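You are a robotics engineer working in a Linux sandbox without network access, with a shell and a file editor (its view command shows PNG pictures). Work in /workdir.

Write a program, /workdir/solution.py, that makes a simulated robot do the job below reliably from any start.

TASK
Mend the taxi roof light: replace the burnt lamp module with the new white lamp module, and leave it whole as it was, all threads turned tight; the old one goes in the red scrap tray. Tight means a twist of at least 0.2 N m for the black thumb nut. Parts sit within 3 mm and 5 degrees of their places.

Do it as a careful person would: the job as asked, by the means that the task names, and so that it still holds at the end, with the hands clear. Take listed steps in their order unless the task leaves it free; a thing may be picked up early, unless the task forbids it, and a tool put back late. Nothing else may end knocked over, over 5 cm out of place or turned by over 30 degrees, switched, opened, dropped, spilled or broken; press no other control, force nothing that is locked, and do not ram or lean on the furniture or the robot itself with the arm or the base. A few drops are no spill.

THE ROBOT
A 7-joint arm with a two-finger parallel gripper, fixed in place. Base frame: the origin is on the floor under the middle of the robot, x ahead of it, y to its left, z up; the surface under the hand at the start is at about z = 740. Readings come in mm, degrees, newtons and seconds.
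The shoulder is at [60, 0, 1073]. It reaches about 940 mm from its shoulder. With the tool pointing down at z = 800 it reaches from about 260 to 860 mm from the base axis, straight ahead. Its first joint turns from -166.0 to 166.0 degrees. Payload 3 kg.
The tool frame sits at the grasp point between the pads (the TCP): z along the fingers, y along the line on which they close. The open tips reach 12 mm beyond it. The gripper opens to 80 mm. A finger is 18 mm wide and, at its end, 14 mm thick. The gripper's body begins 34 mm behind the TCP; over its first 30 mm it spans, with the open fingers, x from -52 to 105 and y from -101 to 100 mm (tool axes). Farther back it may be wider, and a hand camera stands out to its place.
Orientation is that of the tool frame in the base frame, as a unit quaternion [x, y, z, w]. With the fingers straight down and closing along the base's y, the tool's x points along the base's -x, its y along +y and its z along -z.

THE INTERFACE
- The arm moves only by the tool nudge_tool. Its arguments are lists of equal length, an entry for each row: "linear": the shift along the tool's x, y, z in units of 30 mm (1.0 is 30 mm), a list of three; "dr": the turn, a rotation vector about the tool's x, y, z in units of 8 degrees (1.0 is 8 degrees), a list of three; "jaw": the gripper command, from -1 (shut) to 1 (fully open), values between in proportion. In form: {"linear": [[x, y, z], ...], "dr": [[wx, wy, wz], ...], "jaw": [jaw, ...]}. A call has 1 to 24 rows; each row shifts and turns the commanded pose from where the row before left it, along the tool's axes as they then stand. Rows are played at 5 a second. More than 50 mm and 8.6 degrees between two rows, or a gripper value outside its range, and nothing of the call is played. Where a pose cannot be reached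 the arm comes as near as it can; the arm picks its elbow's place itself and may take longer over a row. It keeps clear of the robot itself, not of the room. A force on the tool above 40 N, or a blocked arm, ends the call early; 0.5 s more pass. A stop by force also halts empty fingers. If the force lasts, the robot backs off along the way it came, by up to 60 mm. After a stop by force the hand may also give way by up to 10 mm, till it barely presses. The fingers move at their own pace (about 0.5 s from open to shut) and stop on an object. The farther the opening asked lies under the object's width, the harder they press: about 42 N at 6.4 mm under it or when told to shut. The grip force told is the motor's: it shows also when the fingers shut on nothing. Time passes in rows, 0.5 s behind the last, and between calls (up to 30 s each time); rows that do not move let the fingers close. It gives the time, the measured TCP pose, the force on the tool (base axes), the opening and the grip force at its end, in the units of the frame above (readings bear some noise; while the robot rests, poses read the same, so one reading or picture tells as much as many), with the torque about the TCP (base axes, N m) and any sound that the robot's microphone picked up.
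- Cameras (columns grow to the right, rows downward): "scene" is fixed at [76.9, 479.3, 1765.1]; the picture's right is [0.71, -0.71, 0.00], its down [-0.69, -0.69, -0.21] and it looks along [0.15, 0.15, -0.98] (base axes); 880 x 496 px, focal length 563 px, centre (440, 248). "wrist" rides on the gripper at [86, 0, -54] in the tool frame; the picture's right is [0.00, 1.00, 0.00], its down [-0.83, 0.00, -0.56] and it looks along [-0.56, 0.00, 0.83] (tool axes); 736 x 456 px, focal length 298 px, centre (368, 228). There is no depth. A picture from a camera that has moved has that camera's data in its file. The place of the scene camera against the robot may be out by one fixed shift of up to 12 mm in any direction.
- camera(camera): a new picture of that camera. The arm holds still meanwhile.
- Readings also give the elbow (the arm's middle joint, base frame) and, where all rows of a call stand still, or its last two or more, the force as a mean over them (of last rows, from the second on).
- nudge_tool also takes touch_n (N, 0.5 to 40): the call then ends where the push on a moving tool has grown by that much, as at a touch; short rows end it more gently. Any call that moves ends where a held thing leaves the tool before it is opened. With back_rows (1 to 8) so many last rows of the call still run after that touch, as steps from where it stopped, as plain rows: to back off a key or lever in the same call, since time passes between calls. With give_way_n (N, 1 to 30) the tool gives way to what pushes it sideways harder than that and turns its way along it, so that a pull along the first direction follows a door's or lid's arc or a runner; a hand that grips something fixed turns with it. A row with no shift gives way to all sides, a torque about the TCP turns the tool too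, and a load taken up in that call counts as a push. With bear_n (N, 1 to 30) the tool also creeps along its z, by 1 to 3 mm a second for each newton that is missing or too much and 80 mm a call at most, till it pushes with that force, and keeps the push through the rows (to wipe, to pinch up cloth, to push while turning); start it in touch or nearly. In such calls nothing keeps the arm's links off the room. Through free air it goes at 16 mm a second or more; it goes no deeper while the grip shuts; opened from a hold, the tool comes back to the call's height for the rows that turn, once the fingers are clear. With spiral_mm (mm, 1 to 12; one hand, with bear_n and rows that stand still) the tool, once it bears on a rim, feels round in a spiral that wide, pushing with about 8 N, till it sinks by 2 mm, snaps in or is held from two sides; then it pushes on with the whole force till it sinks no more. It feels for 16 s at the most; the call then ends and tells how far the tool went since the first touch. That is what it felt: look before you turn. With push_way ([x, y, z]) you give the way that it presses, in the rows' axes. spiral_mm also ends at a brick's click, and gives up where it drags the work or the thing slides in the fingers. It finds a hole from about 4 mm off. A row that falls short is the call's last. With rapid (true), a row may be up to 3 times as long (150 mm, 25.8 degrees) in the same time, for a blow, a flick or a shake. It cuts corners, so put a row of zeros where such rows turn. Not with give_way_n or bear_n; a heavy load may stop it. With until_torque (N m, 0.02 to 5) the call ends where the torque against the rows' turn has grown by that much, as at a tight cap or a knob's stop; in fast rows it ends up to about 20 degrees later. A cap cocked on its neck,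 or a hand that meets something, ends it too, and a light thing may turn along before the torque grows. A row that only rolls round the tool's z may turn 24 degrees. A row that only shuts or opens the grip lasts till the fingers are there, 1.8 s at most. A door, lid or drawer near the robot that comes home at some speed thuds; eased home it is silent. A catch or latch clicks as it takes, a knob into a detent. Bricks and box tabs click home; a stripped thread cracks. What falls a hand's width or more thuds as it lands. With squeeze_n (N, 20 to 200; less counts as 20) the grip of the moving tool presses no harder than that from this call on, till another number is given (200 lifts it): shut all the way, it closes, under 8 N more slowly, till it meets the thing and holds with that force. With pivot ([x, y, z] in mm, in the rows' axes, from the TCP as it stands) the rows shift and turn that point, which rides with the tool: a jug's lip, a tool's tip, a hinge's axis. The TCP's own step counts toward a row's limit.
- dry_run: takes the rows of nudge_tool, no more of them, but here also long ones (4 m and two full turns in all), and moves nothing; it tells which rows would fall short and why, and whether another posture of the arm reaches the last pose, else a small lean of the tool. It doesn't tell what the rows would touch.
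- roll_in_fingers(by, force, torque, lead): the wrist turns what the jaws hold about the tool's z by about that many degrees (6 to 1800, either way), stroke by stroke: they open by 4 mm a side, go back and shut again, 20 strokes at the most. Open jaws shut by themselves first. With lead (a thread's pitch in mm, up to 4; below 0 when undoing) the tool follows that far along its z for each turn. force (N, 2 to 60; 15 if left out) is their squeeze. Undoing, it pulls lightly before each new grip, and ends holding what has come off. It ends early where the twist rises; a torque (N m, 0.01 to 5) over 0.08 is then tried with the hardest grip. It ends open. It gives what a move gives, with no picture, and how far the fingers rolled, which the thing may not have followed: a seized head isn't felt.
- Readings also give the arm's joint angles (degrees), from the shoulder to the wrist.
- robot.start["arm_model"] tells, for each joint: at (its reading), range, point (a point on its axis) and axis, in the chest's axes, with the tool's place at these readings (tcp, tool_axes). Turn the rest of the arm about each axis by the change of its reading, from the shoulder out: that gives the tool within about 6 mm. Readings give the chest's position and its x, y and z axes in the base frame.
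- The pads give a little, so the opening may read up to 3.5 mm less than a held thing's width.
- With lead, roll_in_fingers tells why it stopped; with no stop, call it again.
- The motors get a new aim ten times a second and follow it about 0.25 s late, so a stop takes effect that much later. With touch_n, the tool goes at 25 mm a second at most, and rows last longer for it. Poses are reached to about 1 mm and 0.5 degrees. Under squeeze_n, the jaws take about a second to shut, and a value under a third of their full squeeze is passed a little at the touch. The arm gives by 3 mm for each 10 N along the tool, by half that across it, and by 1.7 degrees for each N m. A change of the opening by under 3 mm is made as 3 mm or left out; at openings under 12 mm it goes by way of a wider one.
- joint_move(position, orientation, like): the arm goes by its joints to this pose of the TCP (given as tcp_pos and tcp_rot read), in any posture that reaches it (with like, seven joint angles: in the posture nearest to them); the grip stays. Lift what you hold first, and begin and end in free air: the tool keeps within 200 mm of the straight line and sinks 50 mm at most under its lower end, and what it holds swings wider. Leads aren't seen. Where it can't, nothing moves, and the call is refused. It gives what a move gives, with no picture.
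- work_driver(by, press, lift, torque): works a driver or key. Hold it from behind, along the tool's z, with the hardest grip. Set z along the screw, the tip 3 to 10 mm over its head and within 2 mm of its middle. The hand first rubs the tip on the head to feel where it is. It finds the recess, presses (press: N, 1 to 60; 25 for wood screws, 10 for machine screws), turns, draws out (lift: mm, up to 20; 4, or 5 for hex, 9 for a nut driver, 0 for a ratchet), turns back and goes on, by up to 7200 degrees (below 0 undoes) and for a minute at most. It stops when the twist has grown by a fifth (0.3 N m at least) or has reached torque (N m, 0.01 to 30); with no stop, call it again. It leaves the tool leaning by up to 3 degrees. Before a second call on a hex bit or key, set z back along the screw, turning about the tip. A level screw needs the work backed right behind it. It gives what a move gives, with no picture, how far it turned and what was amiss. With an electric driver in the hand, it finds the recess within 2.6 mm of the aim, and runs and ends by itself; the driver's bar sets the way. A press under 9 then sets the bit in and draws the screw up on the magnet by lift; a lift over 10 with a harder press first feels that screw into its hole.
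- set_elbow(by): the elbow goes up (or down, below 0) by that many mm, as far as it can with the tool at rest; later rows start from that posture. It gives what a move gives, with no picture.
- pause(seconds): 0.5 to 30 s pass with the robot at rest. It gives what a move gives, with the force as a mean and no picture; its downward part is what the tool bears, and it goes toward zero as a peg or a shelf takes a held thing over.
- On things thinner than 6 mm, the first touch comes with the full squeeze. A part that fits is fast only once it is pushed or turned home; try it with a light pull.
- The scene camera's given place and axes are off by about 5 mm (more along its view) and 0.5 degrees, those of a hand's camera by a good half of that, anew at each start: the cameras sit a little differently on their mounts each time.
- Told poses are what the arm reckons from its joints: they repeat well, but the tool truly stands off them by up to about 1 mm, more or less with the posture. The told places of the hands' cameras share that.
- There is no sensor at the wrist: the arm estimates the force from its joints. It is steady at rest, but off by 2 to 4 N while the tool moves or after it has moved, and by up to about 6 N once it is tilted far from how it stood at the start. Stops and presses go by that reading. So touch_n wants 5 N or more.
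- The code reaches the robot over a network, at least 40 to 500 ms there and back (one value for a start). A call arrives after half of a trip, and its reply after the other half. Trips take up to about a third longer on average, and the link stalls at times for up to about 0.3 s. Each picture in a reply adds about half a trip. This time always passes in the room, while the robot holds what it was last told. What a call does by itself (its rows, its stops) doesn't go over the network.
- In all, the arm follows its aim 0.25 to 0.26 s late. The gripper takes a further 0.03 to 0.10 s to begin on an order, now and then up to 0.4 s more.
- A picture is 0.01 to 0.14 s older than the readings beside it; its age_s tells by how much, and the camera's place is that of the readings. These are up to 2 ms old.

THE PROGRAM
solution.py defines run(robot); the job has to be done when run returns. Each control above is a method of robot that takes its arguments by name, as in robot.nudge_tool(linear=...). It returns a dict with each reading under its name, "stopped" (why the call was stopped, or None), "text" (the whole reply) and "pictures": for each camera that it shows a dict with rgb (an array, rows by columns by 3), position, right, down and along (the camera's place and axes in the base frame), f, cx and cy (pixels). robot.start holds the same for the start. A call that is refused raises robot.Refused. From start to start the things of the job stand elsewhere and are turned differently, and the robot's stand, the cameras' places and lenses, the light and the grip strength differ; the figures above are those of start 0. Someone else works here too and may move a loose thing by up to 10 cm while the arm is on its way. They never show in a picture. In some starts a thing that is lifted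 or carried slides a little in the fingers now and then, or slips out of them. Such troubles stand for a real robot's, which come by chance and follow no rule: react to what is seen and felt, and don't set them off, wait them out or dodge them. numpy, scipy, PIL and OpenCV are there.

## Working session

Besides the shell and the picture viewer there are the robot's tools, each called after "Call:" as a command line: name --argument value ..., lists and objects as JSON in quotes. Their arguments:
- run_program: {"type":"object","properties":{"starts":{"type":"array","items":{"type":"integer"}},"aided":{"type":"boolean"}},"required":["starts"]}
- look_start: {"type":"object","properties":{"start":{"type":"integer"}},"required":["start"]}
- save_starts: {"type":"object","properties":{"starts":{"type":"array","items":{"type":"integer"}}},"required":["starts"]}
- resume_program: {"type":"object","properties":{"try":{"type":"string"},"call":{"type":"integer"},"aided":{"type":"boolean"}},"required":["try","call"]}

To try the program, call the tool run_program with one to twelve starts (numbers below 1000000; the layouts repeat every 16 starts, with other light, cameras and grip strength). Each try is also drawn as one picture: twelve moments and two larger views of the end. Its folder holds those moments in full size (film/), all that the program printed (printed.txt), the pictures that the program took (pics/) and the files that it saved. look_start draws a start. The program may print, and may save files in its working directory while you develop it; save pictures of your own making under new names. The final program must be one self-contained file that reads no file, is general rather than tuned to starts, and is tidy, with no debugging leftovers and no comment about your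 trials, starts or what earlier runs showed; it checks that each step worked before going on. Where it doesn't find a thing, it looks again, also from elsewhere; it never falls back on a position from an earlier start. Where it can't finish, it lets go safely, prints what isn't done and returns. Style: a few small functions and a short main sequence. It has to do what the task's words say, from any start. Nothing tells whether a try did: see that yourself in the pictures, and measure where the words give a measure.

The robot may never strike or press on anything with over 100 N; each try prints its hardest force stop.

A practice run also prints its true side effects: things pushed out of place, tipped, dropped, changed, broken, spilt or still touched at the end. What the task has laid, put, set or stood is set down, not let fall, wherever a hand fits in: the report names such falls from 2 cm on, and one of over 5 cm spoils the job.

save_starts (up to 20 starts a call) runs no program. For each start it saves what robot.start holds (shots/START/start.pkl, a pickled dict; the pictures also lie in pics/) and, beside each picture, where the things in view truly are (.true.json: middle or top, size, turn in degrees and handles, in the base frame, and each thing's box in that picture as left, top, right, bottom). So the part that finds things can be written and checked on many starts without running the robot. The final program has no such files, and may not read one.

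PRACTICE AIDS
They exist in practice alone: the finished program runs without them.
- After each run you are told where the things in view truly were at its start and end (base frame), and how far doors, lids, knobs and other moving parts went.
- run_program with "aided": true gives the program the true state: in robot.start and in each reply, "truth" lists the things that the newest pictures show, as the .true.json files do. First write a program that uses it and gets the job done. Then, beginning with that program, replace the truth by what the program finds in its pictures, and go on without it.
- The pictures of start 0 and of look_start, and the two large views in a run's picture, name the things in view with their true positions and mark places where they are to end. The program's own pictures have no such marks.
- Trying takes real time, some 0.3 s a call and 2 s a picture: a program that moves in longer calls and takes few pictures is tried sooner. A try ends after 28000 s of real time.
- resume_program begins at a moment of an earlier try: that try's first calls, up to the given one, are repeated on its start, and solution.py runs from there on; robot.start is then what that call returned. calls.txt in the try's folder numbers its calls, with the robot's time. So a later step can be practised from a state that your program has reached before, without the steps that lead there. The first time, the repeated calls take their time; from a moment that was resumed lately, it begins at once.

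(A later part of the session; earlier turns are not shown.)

```bash
J=/tmp/bash_jobs.1000/dd8f2f14d16a; ls $J; cat $J/rc; tail -30 $J/stdout; tail -5 $J/stderr; cd /workdir/dev; ls; cat mk.sh
```

```text
pid
stderr
stdout
waiter
a.py
a1.py
a2.py
a3.py
a4.py
a5.py
a5b.py
a6.py
a7.py
a7b.py
a8.py
a9.py
b1.py
b2.py
b3.py
b4.py
b5.py
b6.py
b7.py
b8.py
b9.py
c1.py
col.py
dbg.py
e1.py
e10.py
e11.py
e12.py
e2.py
e3.py
e4.py
e5.py
e6.py
e7.py
e8.py
e9.py
ed.py
final.py
g1.py
g2.py
geo.py
go.sh
lay.py
lib0.py
m.png
mk.sh
mkres.py
mont.py
mp.py
o1.txt
o2.txt
ortho.py
p1.py
p3.py
p4.py
p5.py
p6.py
rb3.py
res.py
res0.pkl
res4.pkl
run_c1.py
s1.py
s2.py
s3.py
s4.py
s5.py
sc0.png
sc1.png
sc2.png
sc3.png
sh7.py
t1.py
t2.py
t3.py
vt.py
wr0.png
wr1.png
wr2.png
wr3.png
x1.py
x2.py
x3.py
x4.py
x5.py
x6.py
x7.py
x8.py
cd /workdir/dev; cat p1.py p3.py p4.py p5.py p6.py > final.py
if [ "$1" = final ]; then cp final.py ../solution.py; else cat final.py dbg.py $1 > ../solution.py; fi
python3 -m py_compile ../solution.py; wc -l final.pycat: /tmp/bash_jobs.1000/dd8f2f14d16a/rc: No such file or directory
```

```bash
J=/tmp/bash_jobs.1000/dd8f2f14d16a; ls $J; tail -30 $J/stdout; tail -5 $J/stderr; ps aux | grep run_c1 | head; cd /workdir/dev; cat c1.py; cat go.sh; nproc
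```

```text
pid
stderr
stdout
waiter
agent    13227  0.0  0.0   4320  2664 ?        S    02:02   0:00 grep run_c1
import multiprocessing as mp
class TT:
    def gaps_at(s,p): return [np.ones(len(p))]
TN={'hood':'hood','thumb nut':'nut','new module':'white','burnt module':'burnt'}
_pr=promising
def one(job):
    global promising
    r,s,i=job; R=Run(r,s); b=R.b; b.table=TT(); n,name,g,ks=R.F[i]; name=name[7:]
    vs=[R.view(k) for k in ks[:3]]
    if any(R.V[k]['kind']!='wrist' for k in ks) or vs[0].tool[2,3]<960 or vs[2].tool[2,3]<960: return
    part=min([p for p in b.parts if p.name==name],key=lambda p:apart(p.at,g)[0]); part.put(g)
    for v in vs: del v.screens[part], v.screens[b.tray]
    T=[t for k in ks for t in R.V[k]['truth'] if TN[name] in t['name']]
    if not T: return
    out=[]
    for promising in (lambda *a:_pr(*a)[:16],_pr):
        at,m=fit_fallen(part,[g,*likely_poses(b,part,vs)],vs); c=apply(at,part.shape.middle)
        out+=[round(min(np.linalg.norm(t['centre']-c) for t in T)),round(float(m),2)]
    return (r,s,n,name,*out)
J=[]
for d in sorted(glob.glob('/workdir/runs/0[2-4]?_start*/views.pkl')):
    r,s=int(d.split('/')[-2][:3]),int(d.split('/')[-2].split('start')[1]); F=pickle.load(open(d,'rb'))[1]
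    I=[i for i,f in enumerate(F) if f[1].startswith('fallen')]
    J+=[(r,s,i) for i in (I if (r,s)==(46,1) else I[::3])]
print(len(J),os.cpu_count())
with mp.Pool(os.cpu_count()) as p: O=[o for o in p.map(one,J,1) if o]
print(len(O),'old bad',sum(o[4]>6 for o in O),'new bad',sum(o[6]>6 for o in O))
for o in O:
    if o[4]>6 or o[6]>6: print(o)
cd /workdir/dev; cat p1.py p3.py p4.py p5.py p6.py vt.py $1 > run_$1; shift_f=$1; shift; python3 run_$shift_f "$@"; rm run_$shift_f
2
```

```bash
cd /workdir/dev; cat p1.py p3.py
```

```text
"""Mend the taxi roof light: open it, swap the burnt lamp module, close it tight again.

Lengths are in mm and angles in degrees. Poses are 4x4 matrices in the robot's base frame;
a thing's origin is the middle of its foot, with x along its length.
"""
import itertools
from collections import namedtuple

import cv2
import numpy as np
from scipy import ndimage
from scipy.optimize import least_squares, minimize
from scipy.spatial import ConvexHull
from scipy.spatial.transform import Rotation

TABLE = 740.0
DECK = 14.0                      # top of the light's base plate
TAB = 5.0                        # thickness of the hood's tabs
RIM = 5.0                        # height of the sockets' rims
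STUDS = (-138.0, 138.0)          # places along the base
SOCKETS = (-64.0, 0.0, 64.0)


class Trouble(Exception):
    """A step of the job could not be done."""


# ---------------------------------------------------------------- poses

def pose(x=0.0, y=0.0, z=0.0, yaw=0.0, pitch=0.0, roll=0.0):
    matrix = np.eye(4)
    matrix[:3, :3] = Rotation.from_euler("ZYX", [yaw, pitch, roll], degrees=True).as_matrix()
    matrix[:3, 3] = x, y, z
    return matrix


def tool_pose(point, yaw, lean=0.0):
    """Fingers down, camera toward `yaw`; a positive lean raises the camera."""
    return pose(*point, yaw, -lean, 180.0)


def shifted(matrix, x=0.0, y=0.0, z=0.0):
    return pose(x, y, z) @ matrix


def on_table(matrix):
    return pose(*place_of(matrix)[:2], TABLE, yaw_of(matrix))


def apply(matrix, points):
    return np.asarray(points) @ matrix[:3, :3].T + matrix[:3, 3]


def local(matrix, points):
    return (np.asarray(points) - matrix[:3, 3]) @ matrix[:3, :3]


def place_of(matrix):
    return matrix[:3, 3]


def yaw_of(matrix):
    return np.degrees(np.arctan2(matrix[1, 0], matrix[0, 0]))


def tilt_of(matrix):
    return np.degrees(np.arccos(np.clip(matrix[2, 2], -1, 1)))


def turn_of(matrix):
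    return Rotation.from_matrix(matrix[:3, :3]).as_rotvec(degrees=True)


def relative(a, b):
    """Pose b in the frame of pose a."""
    return np.linalg.solve(a, b)


def apart(a, b):
    """Distance and angle between two poses."""
    step = relative(a, b)
    return np.linalg.norm(place_of(step)), np.linalg.norm(turn_of(step))


def wrap(angle, period=360.0):
    return (angle + period / 2) % period - period / 2


def aligned(matrix, yaw, period):
    """The same pose of a symmetric part, named so that its yaw is nearest to the given one."""
    return matrix @ pose(yaw=period * np.round((yaw - yaw_of(matrix)) / period))


# ---------------------------------------------------------------- shapes of the parts

def rectangle(length, width, z, x=0.0, y=0.0):
    return np.array([[x + i * length / 2, y + j * width / 2, z]
                     for i, j in ((1, 1), (-1, 1), (-1, -1), (1, -1), (1, 1))])


def circle(radius, z, x=0.0, sides=16):
    angles = np.radians(np.linspace(0, 360, sides + 1))
    return np.column_stack([x + radius * np.cos(angles), radius * np.sin(angles), z + 0 * angles])


def block(length, width, bottom, top, x=0.0, y=0.0, fillet=0.0):
    core = np.vstack([rectangle(length - 2 * fillet, width - 2 * fillet, z, x, y)
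                      for z in (bottom + fillet, top - fillet)])
    ball = [np.array(d) / np.linalg.norm(d) for d in itertools.product((-1, 0, 1), repeat=3) if any(d)]
    return np.vstack([core + fillet * d for d in ball])


def turned(profile, x=0.0, sides=16):
    return np.vstack([circle(radius, z, x, sides) for radius, z in profile])


def faces_of(solid):
    return np.unique(ConvexHull(solid).equations.round(5), axis=0)


def edges_of(solid):
    """Both ends of each edge of a convex solid, and the normals of the two faces that meet there."""
    hull = ConvexHull(solid)
    normals = hull.equations[:, :3]
    for face, neighbours in enumerate(hull.neighbors):
        for k, other in enumerate(neighbours):
            if other > face and normals[face] @ normals[other] < 0.999:
                yield *solid[np.delete(hull.simplices[face], k)], normals[face], normals[other]


def cloud(low, high, pitch=12.0):
    """Points on the bottom and the top of a box."""
    xs, ys = (np.linspace(a, b, int((b - a) / pitch) + 2) for a, b in zip(low[:2], high[:2]))
    return np.array(list(itertools.product(xs, ys, (low[2], high[2]))))


class Shape:
    """Convex solids, pegs of another colour and lines seen on them, and screens that may hide some of it."""

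    def __init__(self, solids, pegs=(), lines=(), screens=(), spacing=2.0):
        self.solids = [faces_of(solid) for solid in [*solids, *pegs, *screens]]
        self.boxes = [(solid.min(axis=0), solid.max(axis=0)) for solid in [*solids, *pegs, *screens]]
        self.cloud = np.vstack([cloud(*box) for box in self.boxes])
        self.corners = np.vstack(solids)[ConvexHull(np.vstack(solids)).vertices]
        self.middle = (self.corners.min(axis=0) + self.corners.max(axis=0)) / 2
        edges = [edge for solid in solids for edge in edges_of(solid)]
        edges += [(a, b, -left, -right) for peg in pegs for a, b, left, right in edges_of(peg)]
        edges += [(a, b, (0, 0, 1), (0, 0, -1)) for line in lines for a, b in zip(line, line[1:])]
        samples = []
        for a, b, left, right in edges:
            length = np.linalg.norm(b - a)
            count = int(np.ceil(length / spacing))
            samples += [(a + (b - a) * (k + 0.5) / count, (b - a) / length, left, right) for k in range(count)]
        self.points, self.tangents, self.left, self.right = np.array(samples).transpose(1, 0, 2)

    def hides(self, at, points, eye):
        """Which of the points the shape, standing at `at`, hides from `eye`."""
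        points, eye = local(at, points), local(at, eye)
        hidden = np.zeros(len(points), bool)
        for faces in self.solids:
            start = points @ faces[:, :3].T + faces[:, 3] + 0.05
            rate = (eye - points) @ faces[:, :3].T + 1e-9
            enter = np.where(rate < 0, -start / rate, 0).max(axis=1)
            leave = np.where(rate > 0, -start / rate, 1).min(axis=1)
            hidden |= enter < leave
        return hidden

    def outline(self, at, eye):
        """Which edge samples lie between a face turned to `eye` and one turned away."""
        sight = local(at, eye) - self.points
        return np.flatnonzero((sight * self.left).sum(axis=1) * (sight * self.right).sum(axis=1) < 0)

    def resting(self, turn):
        """The turned shape, set on its lowest corner."""
        corner = self.corners[apply(turn, self.corners)[:, 2].argmin()]
        return shifted(turn, *(corner * (1, 1, 0) - apply(turn, corner)))

    def lying(self, turn):
        """The turned shape, resting with its middle over the origin."""
        rest = self.resting(turn)
        return shifted(rest, *-apply(rest, self.middle)[:2])

    def distance(self, at, points):
        """About how near the nearest of the points is; never too much."""
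        points, nearest = local(at, points), np.inf
        for box, faces in zip(self.boxes, self.solids):
            gaps = np.linalg.norm(points - points.clip(*box), axis=1)
            near = gaps < 20
            gaps[near] = np.maximum(gaps[near], (points[near] @ faces[:, :3].T + faces[:, 3]).max(axis=1))
            nearest = min(nearest, gaps.min())
        return nearest


def finger(side):
    """A solid that encloses one finger, in the tool frame with the jaws shut."""
    return np.vstack([rectangle(width, thick, z, y=side * thick / 2)
                      for width, thick, z in ((19, 15, 12), (21, 19, -8), (24, 29, -34))])


def holder(x, end):
    """The outer rim of one of the two brackets of a module's socket."""
    return np.array([[x + end * along, across, DECK + RIM]
                     for along, across in ((14, -12.4), (26.4, -12.4), (26.4, 12.4), (14, 12.4))])


def base_shape(filled):
    """The light's base with modules in the given sockets."""
    return Shape([block(320, 70, 0, DECK, fillet=3)], [turned([(3, DECK), (3, 30.7), (1.7, 32)], x) for x in STUDS],
                 [holder(x, end) for x in SOCKETS for end in (-1, 1)],
                 [block(47, 19, DECK, DECK + 16, x) for x in filled], spacing=3)


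BASE = base_shape(SOCKETS)
HOOD = Shape([np.vstack([rectangle(210, 57.6, 0), rectangle(209.4, 38, 70)]), *(block(54, 36, 0, TAB, x) for x in (-129, 129))],
             lines=[circle(3.6, TAB, x) for x in STUDS], spacing=3)
NUT = Shape([turned([(14, 6), (14, 17)], sides=10), turned([(7.5, 0), (7.5, 6)])], lines=[circle(3, 17), circle(3, 0)])
MODULE = Shape([block(46.2, 18.2, 0, 15.1, fillet=1.5)], [turned([(5, 15.1), (3.8, 16.6)], x) for x in (-14, 0, 14)])
TRAY = Shape([np.vstack([turned([(10, 0), (10, 35)]) + corner for corner in rectangle(87, 117, 0)])], spacing=4)
FINGERS = {side: Shape([finger(side)], spacing=10) for side in (-1, 1)}
HAND = np.vstack([cloud((-32, -103, -100), (32, 103, -34)),       # the gripper's body,
                  cloud((-52, -45, -64), (-32, 45, -44)),
                  cloud((-75, -45, -130), (-32, 45, -64)),        # its rear housing
                  cloud((32, -25, -100), (112, 25, -49))])        # and the camera


# ---------------------------------------------------------------- seeing

LYING = (10, 10, 0, 10, 0, 0)                 # freedom of a part that lies flat (see fit)

Match = namedtuple("Match", "view points normals edges found lengthwise")


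def colours_of(image):
    """Masks of the colours that matter, judged against the table's tan to be rid of the colour cast."""
    red, green, blue = image.transpose(2, 0, 1)
    tan = (green > 0.76 * red) & (green < 0.98 * red) & (blue > 0.45 * red) & (green - blue > 0.14 * red) & (red > 70)
    red, green, blue = (image / np.median(image[tan] if tan.any() else image[0], axis=0)).transpose(2, 0, 1)
    return {"table": (abs(green - red) < 0.1 * red) & (blue > 0.78 * green) & (blue < 1.11 * green) & (green > 0.4),
            "white": (blue > 1.14 * green) & (green > 0.9 * red) & (green > 0.8),
            "dark": (blue > 0.95 * green) & (green > 0.78 * red) & (green < np.where(blue > 1.1 * green, 0.72, 0.55)),
            "yellow": (blue < np.where(green > 1.2, 0.9, 0.62) * green) & (green > 0.8 * red) & (green > 0.25),
            "red": (green < 0.68 * red) & (red > 0.3)}


def closed(mask, gap):
    return cv2.morphologyEx(mask.astype(np.uint8), cv2.MORPH_CLOSE, np.ones((gap, gap)))


def blobs(mask):
    """The convex outline of each patch of a mask, and the share of it that the patch fills."""
    for contour in cv2.findContours(closed(mask, 3), cv2.RETR_EXTERNAL, cv2.CHAIN_APPROX_SIMPLE)[0]:
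        if cv2.contourArea(contour) > 30:
            hull = cv2.convexHull(contour).astype(np.float32)
            yield hull, cv2.contourArea(contour) / cv2.contourArea(hull)


def large_patches(mask, share):
    """The patches of a mask that have at least that share of the largest one's area, without specks."""
    patches = ndimage.label(ndimage.binary_opening(ndimage.median_filter(mask, 5), iterations=3))[0]
    sizes = np.bincount(patches[patches > 0], minlength=2)
    return sizes[patches] >= max(share * sizes.max(), 1)


def overlap(a, b):
    both = cv2.intersectConvexConvex(a, b)[0]
    return both / max(cv2.contourArea(a) + cv2.contourArea(b) - both, 1.0)


class View:
    """A picture with its camera, and the shapes (with their poses) that may hide something in it."""

    def __init__(self, picture, mount, screens):
        self.image = cv2.GaussianBlur(picture["rgb"].astype(np.float32), (0, 0), 0.7) + 1
        self.colours = colours_of(self.image)
        self.told = np.eye(4)
        self.told[:3] = np.column_stack([picture[key] for key in ("right", "down", "along", "position")])
        self.camera = self.told @ mount
        self.focal, self.centre = picture["f"], np.array([picture["cx"], picture["cy"]]) - 0.5
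        self.screens = screens

    def project(self, points):
        seen = local(self.camera, points)
        return self.centre + self.focal * seen[..., :2] / np.maximum(seen[..., 2:], 1.0)

    def at_height(self, pixel, z):
        ray = self.camera[:3, :3] @ [*(pixel - self.centre) / self.focal, 1]
        return place_of(self.camera) + ray * (z - self.camera[2, 3]) / min(ray[2], -0.01)

    def inside(self, pixels, border=4):
        return ((pixels > border) & (pixels < np.array(self.image.shape[1::-1]) - border)).all(axis=-1)

    def sees(self, points, screens):
        seen = self.inside(self.project(points))
        for screen, at in screens.values():
            seen[seen] = ~screen.hides(at, points[seen], place_of(self.camera))
        return seen

    def sample(self, mask, points):
        pixels = np.moveaxis(self.project(points)[..., ::-1], -1, 0)
        return ndimage.map_coordinates(mask, pixels, order=0)

    def hull(self, shape, at):
        return cv2.convexHull(self.project(apply(at, shape.corners)).astype(np.float32))


def match_edges(view, part, placed, search):
    """Pair each visible outline sample with a strong picture edge near it, best one where the part's colour ends."""
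    shape, at = placed[part]
    shown = shape.outline(at, place_of(view.camera))
    shown = shown[view.sees(apply(at, shape.points[shown]), {**view.screens, **placed})]
    points = apply(at, shape.points[shown])
    pixels = view.project(points)
    along, outward = (view.project(points + 0.1 * way[shown] @ at[:3, :3].T) - pixels
                      for way in (shape.tangents, shape.left + shape.right))
    normals = along[:, ::-1] * (1, -1) / (np.linalg.norm(along, axis=1, keepdims=True) + 1e-9)
    normals[(normals * outward).sum(axis=1) < 0] *= -1
    steps = np.arange(-search - 2, search + 2.1, 0.5)
    grid = (pixels[:, None] + steps[:, None] * normals[:, None]).T[::-1]
    *rgb, own = (ndimage.map_coordinates(layer, grid, float, order=1, mode="nearest").T
                 for layer in (*view.image.transpose(2, 0, 1), view.colours[part.colour]))
    slope = 2 * np.linalg.norm(np.gradient(rgb, axis=2), axis=0)
    before, here, after = slope[:, 3:-5], slope[:, 4:-4], slope[:, 5:-3]
    peaks = (here >= before) & (here > after) & (here > 4)
    fitting = 0.2 + outward.any(axis=1, keepdims=True) * own[:, :-8] * (1 - 0.7 * own[:, 8:])
    best = (peaks * fitting * np.sqrt(here) * np.exp(-(steps[4:-4] / search) ** 2)).argmax(axis=1)
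    pick = np.arange(len(points)), best
    offset = steps[4:-4][best] + 0.25 * (after - before)[pick] / np.maximum((2 * here - before - after)[pick], 1e-3)
    return Match(view, points, normals, pixels + offset[:, None] * normals, peaks[pick], abs(shape.tangents[shown, 0]) > 0.9)


def fit(part, guess, views, freedom, searches=(8, 5, 3, 2), riders=(), mount_freedom=None):
    """Refine a pose till the part's outline, and that of its riders, lies on the pictures' edges.

    `freedom` is the expected error in x, y, z, yaw, pitch and roll; with `mount_freedom` the camera's
    seat on its mount is fitted too. Returns the pose and the share of the outline that was confirmed."""
    def posed(change):
        if mount_freedom:
            for view, camera in zip(views, cameras):
                view.camera = camera @ pose(*change[6:] * mount_freedom)
        return guess @ pose(*change[:6] * freedom)

    def misses(change):
        move = posed(change) @ np.linalg.inv(at)
        return np.concatenate([((m.view.project(apply(move, m.points)) - m.edges) * m.normals).sum(axis=1) for m in matches])

    cameras = [view.camera for view in views]
    change = np.zeros(12 if mount_freedom else 6)
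    for search in searches:
        at = posed(change)
        placed = {part: (part.shape, at), **{rider: (rider.shape, at @ rider.offset) for rider in riders}}
        matches = [match_edges(view, member, placed, search) for view in views for member in placed]
        found = np.concatenate([m.found for m in matches])
        for _ in range(3):
            weights = found / np.hypot(1, 4 * misses(change) / search)
            change = least_squares(lambda c: np.concatenate([weights * misses(c), c]), change, method="lm").x
    confirmed, lengthwise = found & (abs(misses(change)) < 1.2), np.concatenate([m.lengthwise for m in matches])
    return posed(change), np.mean([confirmed[kind].mean() for kind in (lengthwise, ~lengthwise) if kind.sum() > 10] or 0)


def best_fit(part, views, freedom, others, riders=()):
    """Fit from where the part is thought to be and, unless that is convincing, from other starts around there."""
    fits = []
    for start in (pose(), *others):
        fits.append(fit(part, part.at @ start, views, freedom, (16, 10, 6, 3, 2), riders))
        if fits[-1][1] > 0.88:
            break
    return max(fits, key=lambda result: result[1])


def sightings(view, part, foot):
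    """Poses, with the foot at that height, in which the part covers a patch of its colour; each with a score."""
    for hull, filled in blobs(view.colours[part.colour]):
        def unlike(numbers):
            return 1 - overlap(hull, view.hull(part.shape, pose(*numbers[:2], foot, numbers[2])))

        x, y, _ = view.at_height(np.array(cv2.minAreaRect(hull)[0]), foot + part.shape.middle[2])
        guess = min(([x, y, yaw] for yaw in range(0, part.period, 12)), key=unlike)
        if filled > 0.6 and unlike(guess) < 0.55 and np.hypot(x, y) < 1000:
            options = {"initial_simplex": guess + 5 * np.eye(4, 3), "xatol": 0.3, "fatol": 1}
            best = minimize(unlike, guess, method="Nelder-Mead", options=options)
            if best.fun < 0.3:
                at, share = fit(part, pose(*best.x[:2], foot, best.x[2]), [view], LYING, (4, 3, 2))
                yield share - 2 * best.fun, at
```

```bash
cd /workdir/dev; cat p4.py
```

```text
# ---------------------------------------------------------------- moving

SHOULDER = np.array([60.0, 0.0, 1073.0])
WRIST_MIDDLE, WRIST_RANGE = 225.0, 164.0      # tool yaw, counted from the arm's direction
MAST_DIRECTION = 143.0                        # of the mast on the robot's own plate, seen from the shoulder
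USUAL_POSTURE = (-20, 0, 140, 0, 58, 0)       # the joints after the first
DRAWN_IN = (-88, 0, 138, 0, 0, 0)


def azimuth(point):
    return np.degrees(np.arctan2(point[1] - SHOULDER[1], point[0] - SHOULDER[0]))


def wrist_turn(tool):
    """How far the last joint stands from the middle of its range."""
    return wrap(yaw_of(tool) - azimuth(place_of(tool)) - WRIST_MIDDLE)


def side_lean(tool):
    """The sine of the tool's lean along the line on which the jaws close."""
    return -tool[2, 1]


def inward_lean(tool):
    """The sine of the angle by which the fingers point back at the robot."""
    return -tool[:3, 2] @ pose(yaw=azimuth(place_of(tool)))[:3, 0]


def turn_left(tool):
    """How much farther the wrist could surely turn at this pose of the tool."""
    return WRIST_RANGE - abs(wrist_turn(tool)) - 50 * abs(side_lean(tool))


def reach_left(tool):
    """How much farther the arm could stretch at this pose of the tool."""
    x, y, z = local(tool, SHOULDER)
    return 719.0 - np.hypot(z + 207.0, np.hypot(x, y) - 88.0)


def nearer(tool, by):
    """The tool's pose, drawn toward the robot."""
    return shifted(tool, *-by * pose(yaw=azimuth(place_of(tool)))[:2, 0])


def high_pose(direction, distance=0.0):
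    """The hand high up, its camera on the robot's side."""
    return pose(*SHOULDER, direction) @ tool_pose((np.clip(distance, 420, 760), 0, -20), 180)


def route(start, goal, step):
    """Poses along the straight line as far as the arm reaches, turning the way that keeps the wrist off its stops."""
    def numbers(tool):
        _, pitch, roll = Rotation.from_matrix(tool[:3, :3]).as_euler("ZYX", degrees=True)
        return np.array([*place_of(tool), azimuth(place_of(tool)) + WRIST_MIDDLE + wrist_turn(tool), pitch, roll % 360])

    a, b = numbers(start), numbers(goal)
    count = int(max(np.linalg.norm((b - a)[:3]) / step, abs(b - a)[3:].sum() / 8)) + 1
    first, *between, last = (pose(*row) for row in np.linspace(a, b, count + 1))
    return [first, *(nearer(tool, 1.2 * max(3 - reach_left(tool), 0)) for tool in between), last]


class Arm:
    def __init__(self, robot):
        self.robot, self.reading = robot, robot.start
        self.aim, self.opening = self.at, 80.0
        self.gripped, self.sounds = 0.0, ""

    @property
    def at(self):
        tool = pose(*self.reading["tcp_pos"])
        tool[:3, :3] = Rotation.from_quat(self.reading["tcp_rot"]).as_matrix()
        return tool

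    @property
    def width(self):
        return self.reading["gripper_width"]

    @property
    def holding(self):
        return self.opening == 0 and self.width > 10

    def play(self, rows, **options):
        """Play rows of (step in the tool frame, opening). False if they were stopped."""
        for first in range(0, len(rows), 24):
            steps, openings = zip(*rows[first:first + 24])
            self.reading = self.robot.nudge_tool(linear=[(place_of(step) / 30).tolist() for step in steps],
                                                 dr=[(turn_of(step) / 8).tolist() for step in steps],
                                                 jaw=[opening / 40 - 1 for opening in openings], **options)
            self.opening = openings[-1]
            self.sounds += str(self.reading.get("heard", ""))
            if self.reading["stopped"] or "out of reach" in self.reading["text"]:
                return False
        return True

    def move(self, goal, step=35.0, trust=1.0, **options):
        """Go straight to a pose. With less trust in the reading, less of the last move's scatter is passed on."""
        poses = route(trust * self.at + (1 - trust) * self.aim, goal, step)
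        self.aim = goal
        return self.play([(relative(a, b), self.opening) for a, b in zip(poses, poses[1:])], **options)

    def rise(self, by, step=10.0, **options):
        return self.move(shifted(self.at, z=by), step, **options)

    def settle(self, goal, within=0.25):
        """Take out what the joints' friction has left of the way to a nearby goal."""
        for _ in range(5):
            if max(apart(self.at, goal)) > within:
                self.move(goal, 5)

    @property
    def twist(self):
        """How far the upper arm or the forearm is rolled out of the usual posture."""
        return max(abs(self.reading["joint angles"][k]) for k in (2, 4))

    def tool_at(self, joints):
        """The pose of the tool at these joint angles."""
        model = self.robot.start["arm_model"]
        tool = pose(*model["tcp"])
        tool[:3, :3] = np.transpose(model["tool_axes"])
        for k in reversed(range(len(joints))):
            turn = pose(*model["point"][k])
            turn[:3, :3] = Rotation.from_rotvec(np.radians(joints[k] - model["at"][k]) * np.array(model["axis"][k])).as_matrix()
            tool = turn @ shifted(tool, *-place_of(turn))
        return shifted(tool, z=SHOULDER[2])

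    def by_joints(self, tool, like):
        """Go to a pose in a posture like the given one. False if there is no way."""
        try:
            self.reading = self.robot.joint_move(position=place_of(tool).tolist(), like=[float(angle) for angle in like],
                                                 orientation=Rotation.from_matrix(tool[:3, :3]).as_quat().tolist())
        except self.robot.Refused:
            return False
        return True

    def unwind(self, direction):
        """Go by the joints to the usual posture, high over the table. False if there is no way."""
        return any(self.by_joints(high_pose(direction, distance), (direction, *USUAL_POSTURE)) for distance in (420, 500, 580))

    def pass_mast(self, direction):
        """Come out from behind the robot's mast: back away from it, draw the arm in and turn past it."""
        self.move(nearer(self.at, -110))
        self.move(pose(*SHOULDER, 25) @ shifted(self.at, *-SHOULDER))
        for posture in ((160, *DRAWN_IN), (direction, *DRAWN_IN), (direction, *USUAL_POSTURE)):
            for share in (1 / 4, 1 / 3, 1 / 2, 1):
                joints = np.average([posture, self.reading["joint angles"]], axis=0, weights=(share, 1 - share))
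                if self.by_joints(self.tool_at(joints), joints) and self.reading["stopped"]:
                    raise Trouble("the arm was stopped on its way")

    def get_ready(self, direction):
        if self.twist > 20 and not self.unwind(direction) and azimuth(place_of(self.at)) > MAST_DIRECTION - 35:
            self.pass_mast(direction - 25)

    def jaws(self, opening, squeeze=200):
        self.play([(np.eye(4), opening)], squeeze_n=squeeze)
        self.gripped = self.width
```

```bash
cd /workdir/dev; cat p5.py
```

```text
# ---------------------------------------------------------------- the bench and what is on it

CEILING = TABLE + 180                         # the hand is over everything at this height
SLIDE = 2.8                                   # jaws that close by this much are losing their hold
CELL = 5.0                                    # the table is mapped in square cells
CELLS = np.stack(np.meshgrid(*[np.arange(-1200, 1200, CELL)] * 2, [TABLE], indexing="ij"), axis=-1)[:, :, 0]


class Part:
    """A thing of the job. It lies by itself, or rides on a holder: the light's base or the arm."""

    def __init__(self, name, shape, colour, period=180, grip_height=0.0, width=0.0):
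        self.name, self.shape, self.colour, self.period = name, shape, colour, period
        self.grip, self.width = tool_pose((0, 0, grip_height), 0), width
        self.grip_period = 360 if shape is HOOD else period
        self.holder = self.offset = None
        self.tried = []                       # since it fell: its tilt at each grip, and the line the jaws closed on

    @property
    def at(self):
        return self.holder.at @ self.offset if self.holder else self.offset

    def put(self, at, holder=None):
        self.holder, self.offset = holder, relative(holder.at, at) if holder else at


class Table:
    """Where the table is bare, and how far it is to other things that lie or stand on it."""

    def __init__(self, wrist_views, scene_views, parts):
        bare = np.zeros(CELLS.shape[:2], bool)
        for view in wrist_views:
            steep = np.linalg.norm(CELLS - place_of(view.camera), axis=-1) < 2.2 * (view.camera[2, 3] - TABLE)
            bare |= steep & view.sample(large_patches(view.colours["table"], 0.1), CELLS)
        bare = large_patches(bare, 1)
        outline = cv2.convexHull(np.argwhere(bare)[:, ::-1].astype(np.int32))
        top = cv2.fillConvexPoly(np.zeros(bare.shape), outline, 1) > 0
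        for part in parts:
            bare |= top & (abs(local(part.at, CELLS)) < part.shape.corners.max(axis=0) + 35).all(axis=-1)
        other = ndimage.binary_opening(ndimage.binary_erosion(top, iterations=3) & ~bare)
        white = np.all([view.sample(view.colours["white"], CELLS) for view in scene_views], axis=0)
        sheets = ndimage.binary_opening(ndimage.binary_closing(white & other, iterations=6), np.ones((7, 7)))
        leaflets = ndimage.binary_dilation(sheets, iterations=8, mask=other)
        self.gaps = [CELL * ndimage.distance_transform_edt(free) for free in (bare, ~other, ~leaflets)]

    def gaps_at(self, points):
        cells = np.round((points - CELLS[0, 0])[:, :2] / CELL).astype(int).clip(0, len(CELLS) - 1)
        return [gaps[tuple(cells.T)] for gaps in self.gaps]

    def support(self, points):
        """How much bare table there is around all of the points."""
        return self.gaps_at(points)[0].min()

    def clearance(self, points):
        _, low, tall = self.gaps_at(points)
        heights = points[:, 2] - TABLE
        return min(np.maximum(low, heights - 35).min(), (tall + 0.2 * heights * (tall > 0)).min())


def easiest(options, strains, slack=0.0):
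    """The option whose strains add up to the least, then those within `slack` of it."""
    rated, limit = [], np.inf
    for option in options:
        total = 0.0
        for strain in strains(option):
            total += max(strain, 0.0)
            if total >= limit:
                break
        else:
            rated.append((total, option))
            limit = min(limit, total + slack)
    if not rated:
        raise Trouble("it is out of the arm's reach")
    return [option for total, option in sorted(rated, key=lambda pair: pair[0]) if total <= limit]


def hand_points(tool, opening):
    fingers = [shape.cloud + (0, side * opening / 2, 0) for side, shape in FINGERS.items()]
    return apply(tool, np.vstack([HAND, *fingers]))


class Bench:
    def __init__(self, robot):
        self.robot, self.arm = robot, Arm(robot)
        self.mount = np.eye(4)
        self.table = None
        self.base = Part("light's base", BASE, "dark")
        self.hood = Part("hood", HOOD, "yellow", grip_height=51, width=46)
        self.nuts = [Part("thumb nut", NUT, "dark", period=36, grip_height=17, width=26.5) for _ in STUDS]
        self.new = Part("new module", MODULE, "white", grip_height=16, width=17.5)
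        self.old = Part("burnt module", MODULE, "dark", grip_height=16, width=17.5)
        self.tray = Part("scrap tray", TRAY, "red")
        self.light = [self.base, self.hood, *self.nuts]
        self.seats = {self.hood: pose(z=DECK), **{nut: pose(x, 0, DECK + TAB) for nut, x in zip(self.nuts, STUDS)}}
        self.home = None
        self.astray = []                      # parts that have to be looked for and set right

    @property
    def parts(self):
        return [part for part in (*self.light, self.new, self.old, self.tray) if part.offset is not None]

    @property
    def held(self):
        return next((part for part in self.parts if part.holder is self.arm), None)

    def riders(self, part):
        return [rider for rider in self.light if rider.holder is part]

    def seat(self, part):
        return self.base.at @ self.seats[part]

    def view(self, camera="wrist"):
        screens = {part: (part.shape, part.at) for part in self.parts}
        for side, shape in FINGERS.items():
            screens[side] = shape, self.arm.at @ pose(y=side * (self.arm.width / 2 - 2))
        picture = self.robot.camera(camera=camera)["pictures"][camera]
        return View(picture, self.mount if camera == "wrist" else np.eye(4), screens)

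    def clearance(self, points, apart_from=()):
        gaps = [part.shape.distance(part.at, points) for part in self.parts
                if part not in apart_from and part.holder is not self.arm]
        return min([*gaps, self.table.clearance(points) if self.table else np.inf])

    def strains(self, tool, opening, apart_from=(), spare_reach=40.0):
        """By how much a pose of the tool falls short of easy reach and of room around the hand."""
        for margin, wanted in ((reach_left(tool), spare_reach), (turn_left(tool), 15)):
            yield wanted - margin if margin > 3 else np.inf
        yield 300 * (inward_lean(tool) - 0.5)
        points = hand_points(tool, opening)
        yield 20 * (TABLE + 5 - points[:len(HAND), 2].min())
        yield 20 * (TABLE + 1.5 - points[:, 2].min())
        gap = self.clearance(points, apart_from)
        yield max(5 * (12 - gap), 100 * (4 - gap))

    def travel(self, goal):
        """Go to a pose in free air, at the lowest height that clears everything on the way."""
        arm, held = self.arm, self.held
        load = apply(held.offset, held.shape.cloud) if held else np.empty((0, 3))
        for z in np.arange(min(max(arm.at[2, 3], goal[2, 3]), CEILING), CEILING + 3, 3):
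            ends = [shifted(end, z=max(z - end[2, 3], 0)) for end in (arm.at, goal)]
            swept = [np.vstack([hand_points(tool, arm.width), apply(tool, load)]) for tool in route(*ends, 15)]
            if self.clearance(np.vstack(swept)) > 11:
                break
        care = {"touch_n": 11} if held is self.hood else {}
        for stop in (*ends, goal):
            arrived = max(apart(arm.at, stop)) < 2 or arm.move(stop, 14 if held else 35, **care)
            self.check_grip()
            if not arrived and arm.twist > (20 if arm.at[2, 3] > CEILING else 150):
                arm.unwind(azimuth(place_of(goal)))
            if not arrived and (arm.reading["stopped"] or stop is not ends[0]):
                raise Trouble("the arm was stopped on its way")

    def check_grip(self):
        """Make sure that a carried part is still held. The hood tapers, so the jaws tell how far it has slid down."""
        arm, held = self.arm, self.held
        if held and not arm.holding:
            raise Trouble(f"the {held.name} slipped out of the fingers")
        if held and arm.width < arm.gripped - SLIDE:
            held.put(shifted(held.at, z=4 * (arm.width - arm.gripped) * (held is self.hood)), arm)
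            arm.gripped = arm.width
            raise Trouble(f"the {held.name} slid down in the fingers")

    def view_from(self, tool):
        """Look with the hand's camera from there, or from higher up and nearer if need be."""
        options = [shifted(nearer(tool, back), z=up) for back in range(0, 300, 10) for up in (0, 15, 35)]
        self.travel(easiest(options, lambda option: self.strains(option, self.arm.width, spare_reach=15))[0])
        return self.view()

    def overview(self, direction, distance=0.0):
        """Look with both cameras, the hand high up, where a twisted arm can also be set right."""
        views = [self.view_from(high_pose(direction, distance)), self.view("scene")]
        if self.arm.twist > 60:
            self.arm.unwind(direction)
        return views

    def overview_of(self, point, turn=0.0, back=0.0):
        return self.overview(azimuth(point) + turn, np.linalg.norm((point - SHOULDER)[:2]) - back)


# ---------------------------------------------------------------- finding and measuring

def spot(bench, part, views, foot=TABLE):
    """The best sighting of a part that is near its last place and is no other part; None if there is none."""
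    others = [other for other in bench.parts if part not in (other, other.holder)]
    seen = [(score, at) for view in views for score, at in sightings(view, part, foot)
            if (part.offset is None or apart(part.at, at)[0] < 160)
            and all(other.shape.distance(other.at, apply(at, [part.shape.middle])) > 6 for other in others)]
    score, at = max(seen, key=lambda sighting: sighting[0], default=(0, None))
    if score < 0.45:
        return None
    return at if part.offset is None else aligned(at, yaw_of(part.at), part.period)


def search(bench, part, around, views=(), foot=TABLE):
    """Find a part in the given views, or else by looking around."""
    at = spot(bench, part, views, foot)
    for turn, back in ((0, 130), (0, 0), (-15, 0), (15, 0), (30, 200), (-30, 200)):
        if at is None:
            at = spot(bench, part, bench.overview_of(around, turn, back), foot)
    if at is None:
        raise Trouble(f"the {part.name} is nowhere to be seen")
    return at


def find_light(bench, around, views=()):
    """Find the closed light by its hood. The base's x axis is taken the way that suits the wrist."""
    hood = search(bench, bench.hood, around, views, TABLE + DECK)
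    yaw = azimuth(place_of(hood)) + WRIST_MIDDLE if bench.base.offset is None else yaw_of(bench.base.at)
    bench.base.put(aligned(shifted(hood, z=-DECK), yaw, 180))


def calibrate(bench):
    """Find how the hand's camera really sits, by looking at the light from all round."""
    base = bench.base
    end = min((place_of(nut.at) for nut in bench.nuts), key=lambda point: np.linalg.norm(point - SHOULDER))
    views = [bench.view_from(tool_pose(end + (0, 0, height), azimuth(end) + WRIST_MIDDLE + turn))
             for turn, height in ((-45, 200), (-110, 110), (20, 110), (90, 110))] + close_views(bench, base)
    at, share = fit(base, base.at, views, LYING, (24, 16, 10, 6, 4, 3, 2, 2), bench.riders(base), (3, 3, 4, 0.4, 0.4, 0.4))
    if share < 0.8:
        raise Trouble("the light could not be measured")
    base.put(at)
    bench.mount = relative(views[0].told, views[0].camera)


def survey(bench):
    scene = bench.view("scene")
    middle = scene.at_height(scene.centre, TABLE)
    bench.arm.get_ready(azimuth(middle))
    views = [view for turn in (20, -25) for view in bench.overview(azimuth(middle) + turn)]
    find_light(bench, middle, views)
    for part in bench.light[1:]:
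        part.put(bench.seat(part), bench.base)
    middle = place_of(bench.base.at)
    views += bench.overview_of(middle)
    find_light(bench, middle, views[::2])
    for part in (bench.tray, bench.new):
        part.put(search(bench, part, middle, views))
    bench.table = Table(views[::2], views[1:4:2], bench.parts)
    calibrate(bench)
    bench.home = bench.base.at


def close_views(bench, part, yaw=0.0):
    """Look at both ends of a long part, or from right above a small one."""
    if part in (bench.base, bench.hood):
        return [bench.view_from(part.at @ tool_pose((x, 0, 150), 0)) for x in (-160, 110)]
    return [bench.view_from(tool_pose(place_of(part.at) + (0, 0, 110 if part is bench.tray else 85), yaw))]


def measure(bench, part, yaw=0.0):
    """Take a close look at a part on the table; find it again if it has been moved."""
    around = [pose(*point) for point in circle(12, 0, sides=6)[1:]]
    part.put(on_table(part.at))
    for _ in range(3):
        views = close_views(bench, part, yaw)
        at, share = best_fit(part, views, LYING, around, bench.riders(part))
        if share > (0.5 if part is bench.tray else 0.7):
            part.put(at)
            return views
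        if bench.hood.holder is part:
            find_light(bench, place_of(part.at))
        else:
            part.put(search(bench, part, place_of(part.at), views))
    raise Trouble(f"the {part.name} could not be measured")


def confirm(bench, part, view):
    """Make sure that the part is still about where it was. Returns its pose as this view has it."""
    at, share = fit(part, part.at, [view], (3, 3, 1, 3, 0, 0), riders=bench.riders(part))
    distance, angle = apart(at, part.at)
    if share < 0.4 or distance > 5 or angle > (10 if part.shape is NUT else 5):
        raise Trouble(f"the {part.name} is no longer where it was")
    return at


def review(bench):
    """See whether the loose things still lie where they were. The scene camera is the less exact one."""
    wrist, scene = bench.overview_of(place_of(bench.base.at))
    for part in bench.parts:
        if part.holder is None and part not in (bench.base, *bench.astray):
            at, doubt = spot(bench, part, [wrist]), 6
            if at is None:
                at, doubt = spot(bench, part, [scene]), 28
            if at is not None and apart(at, part.at)[0] > doubt:
                part.put(at)
```

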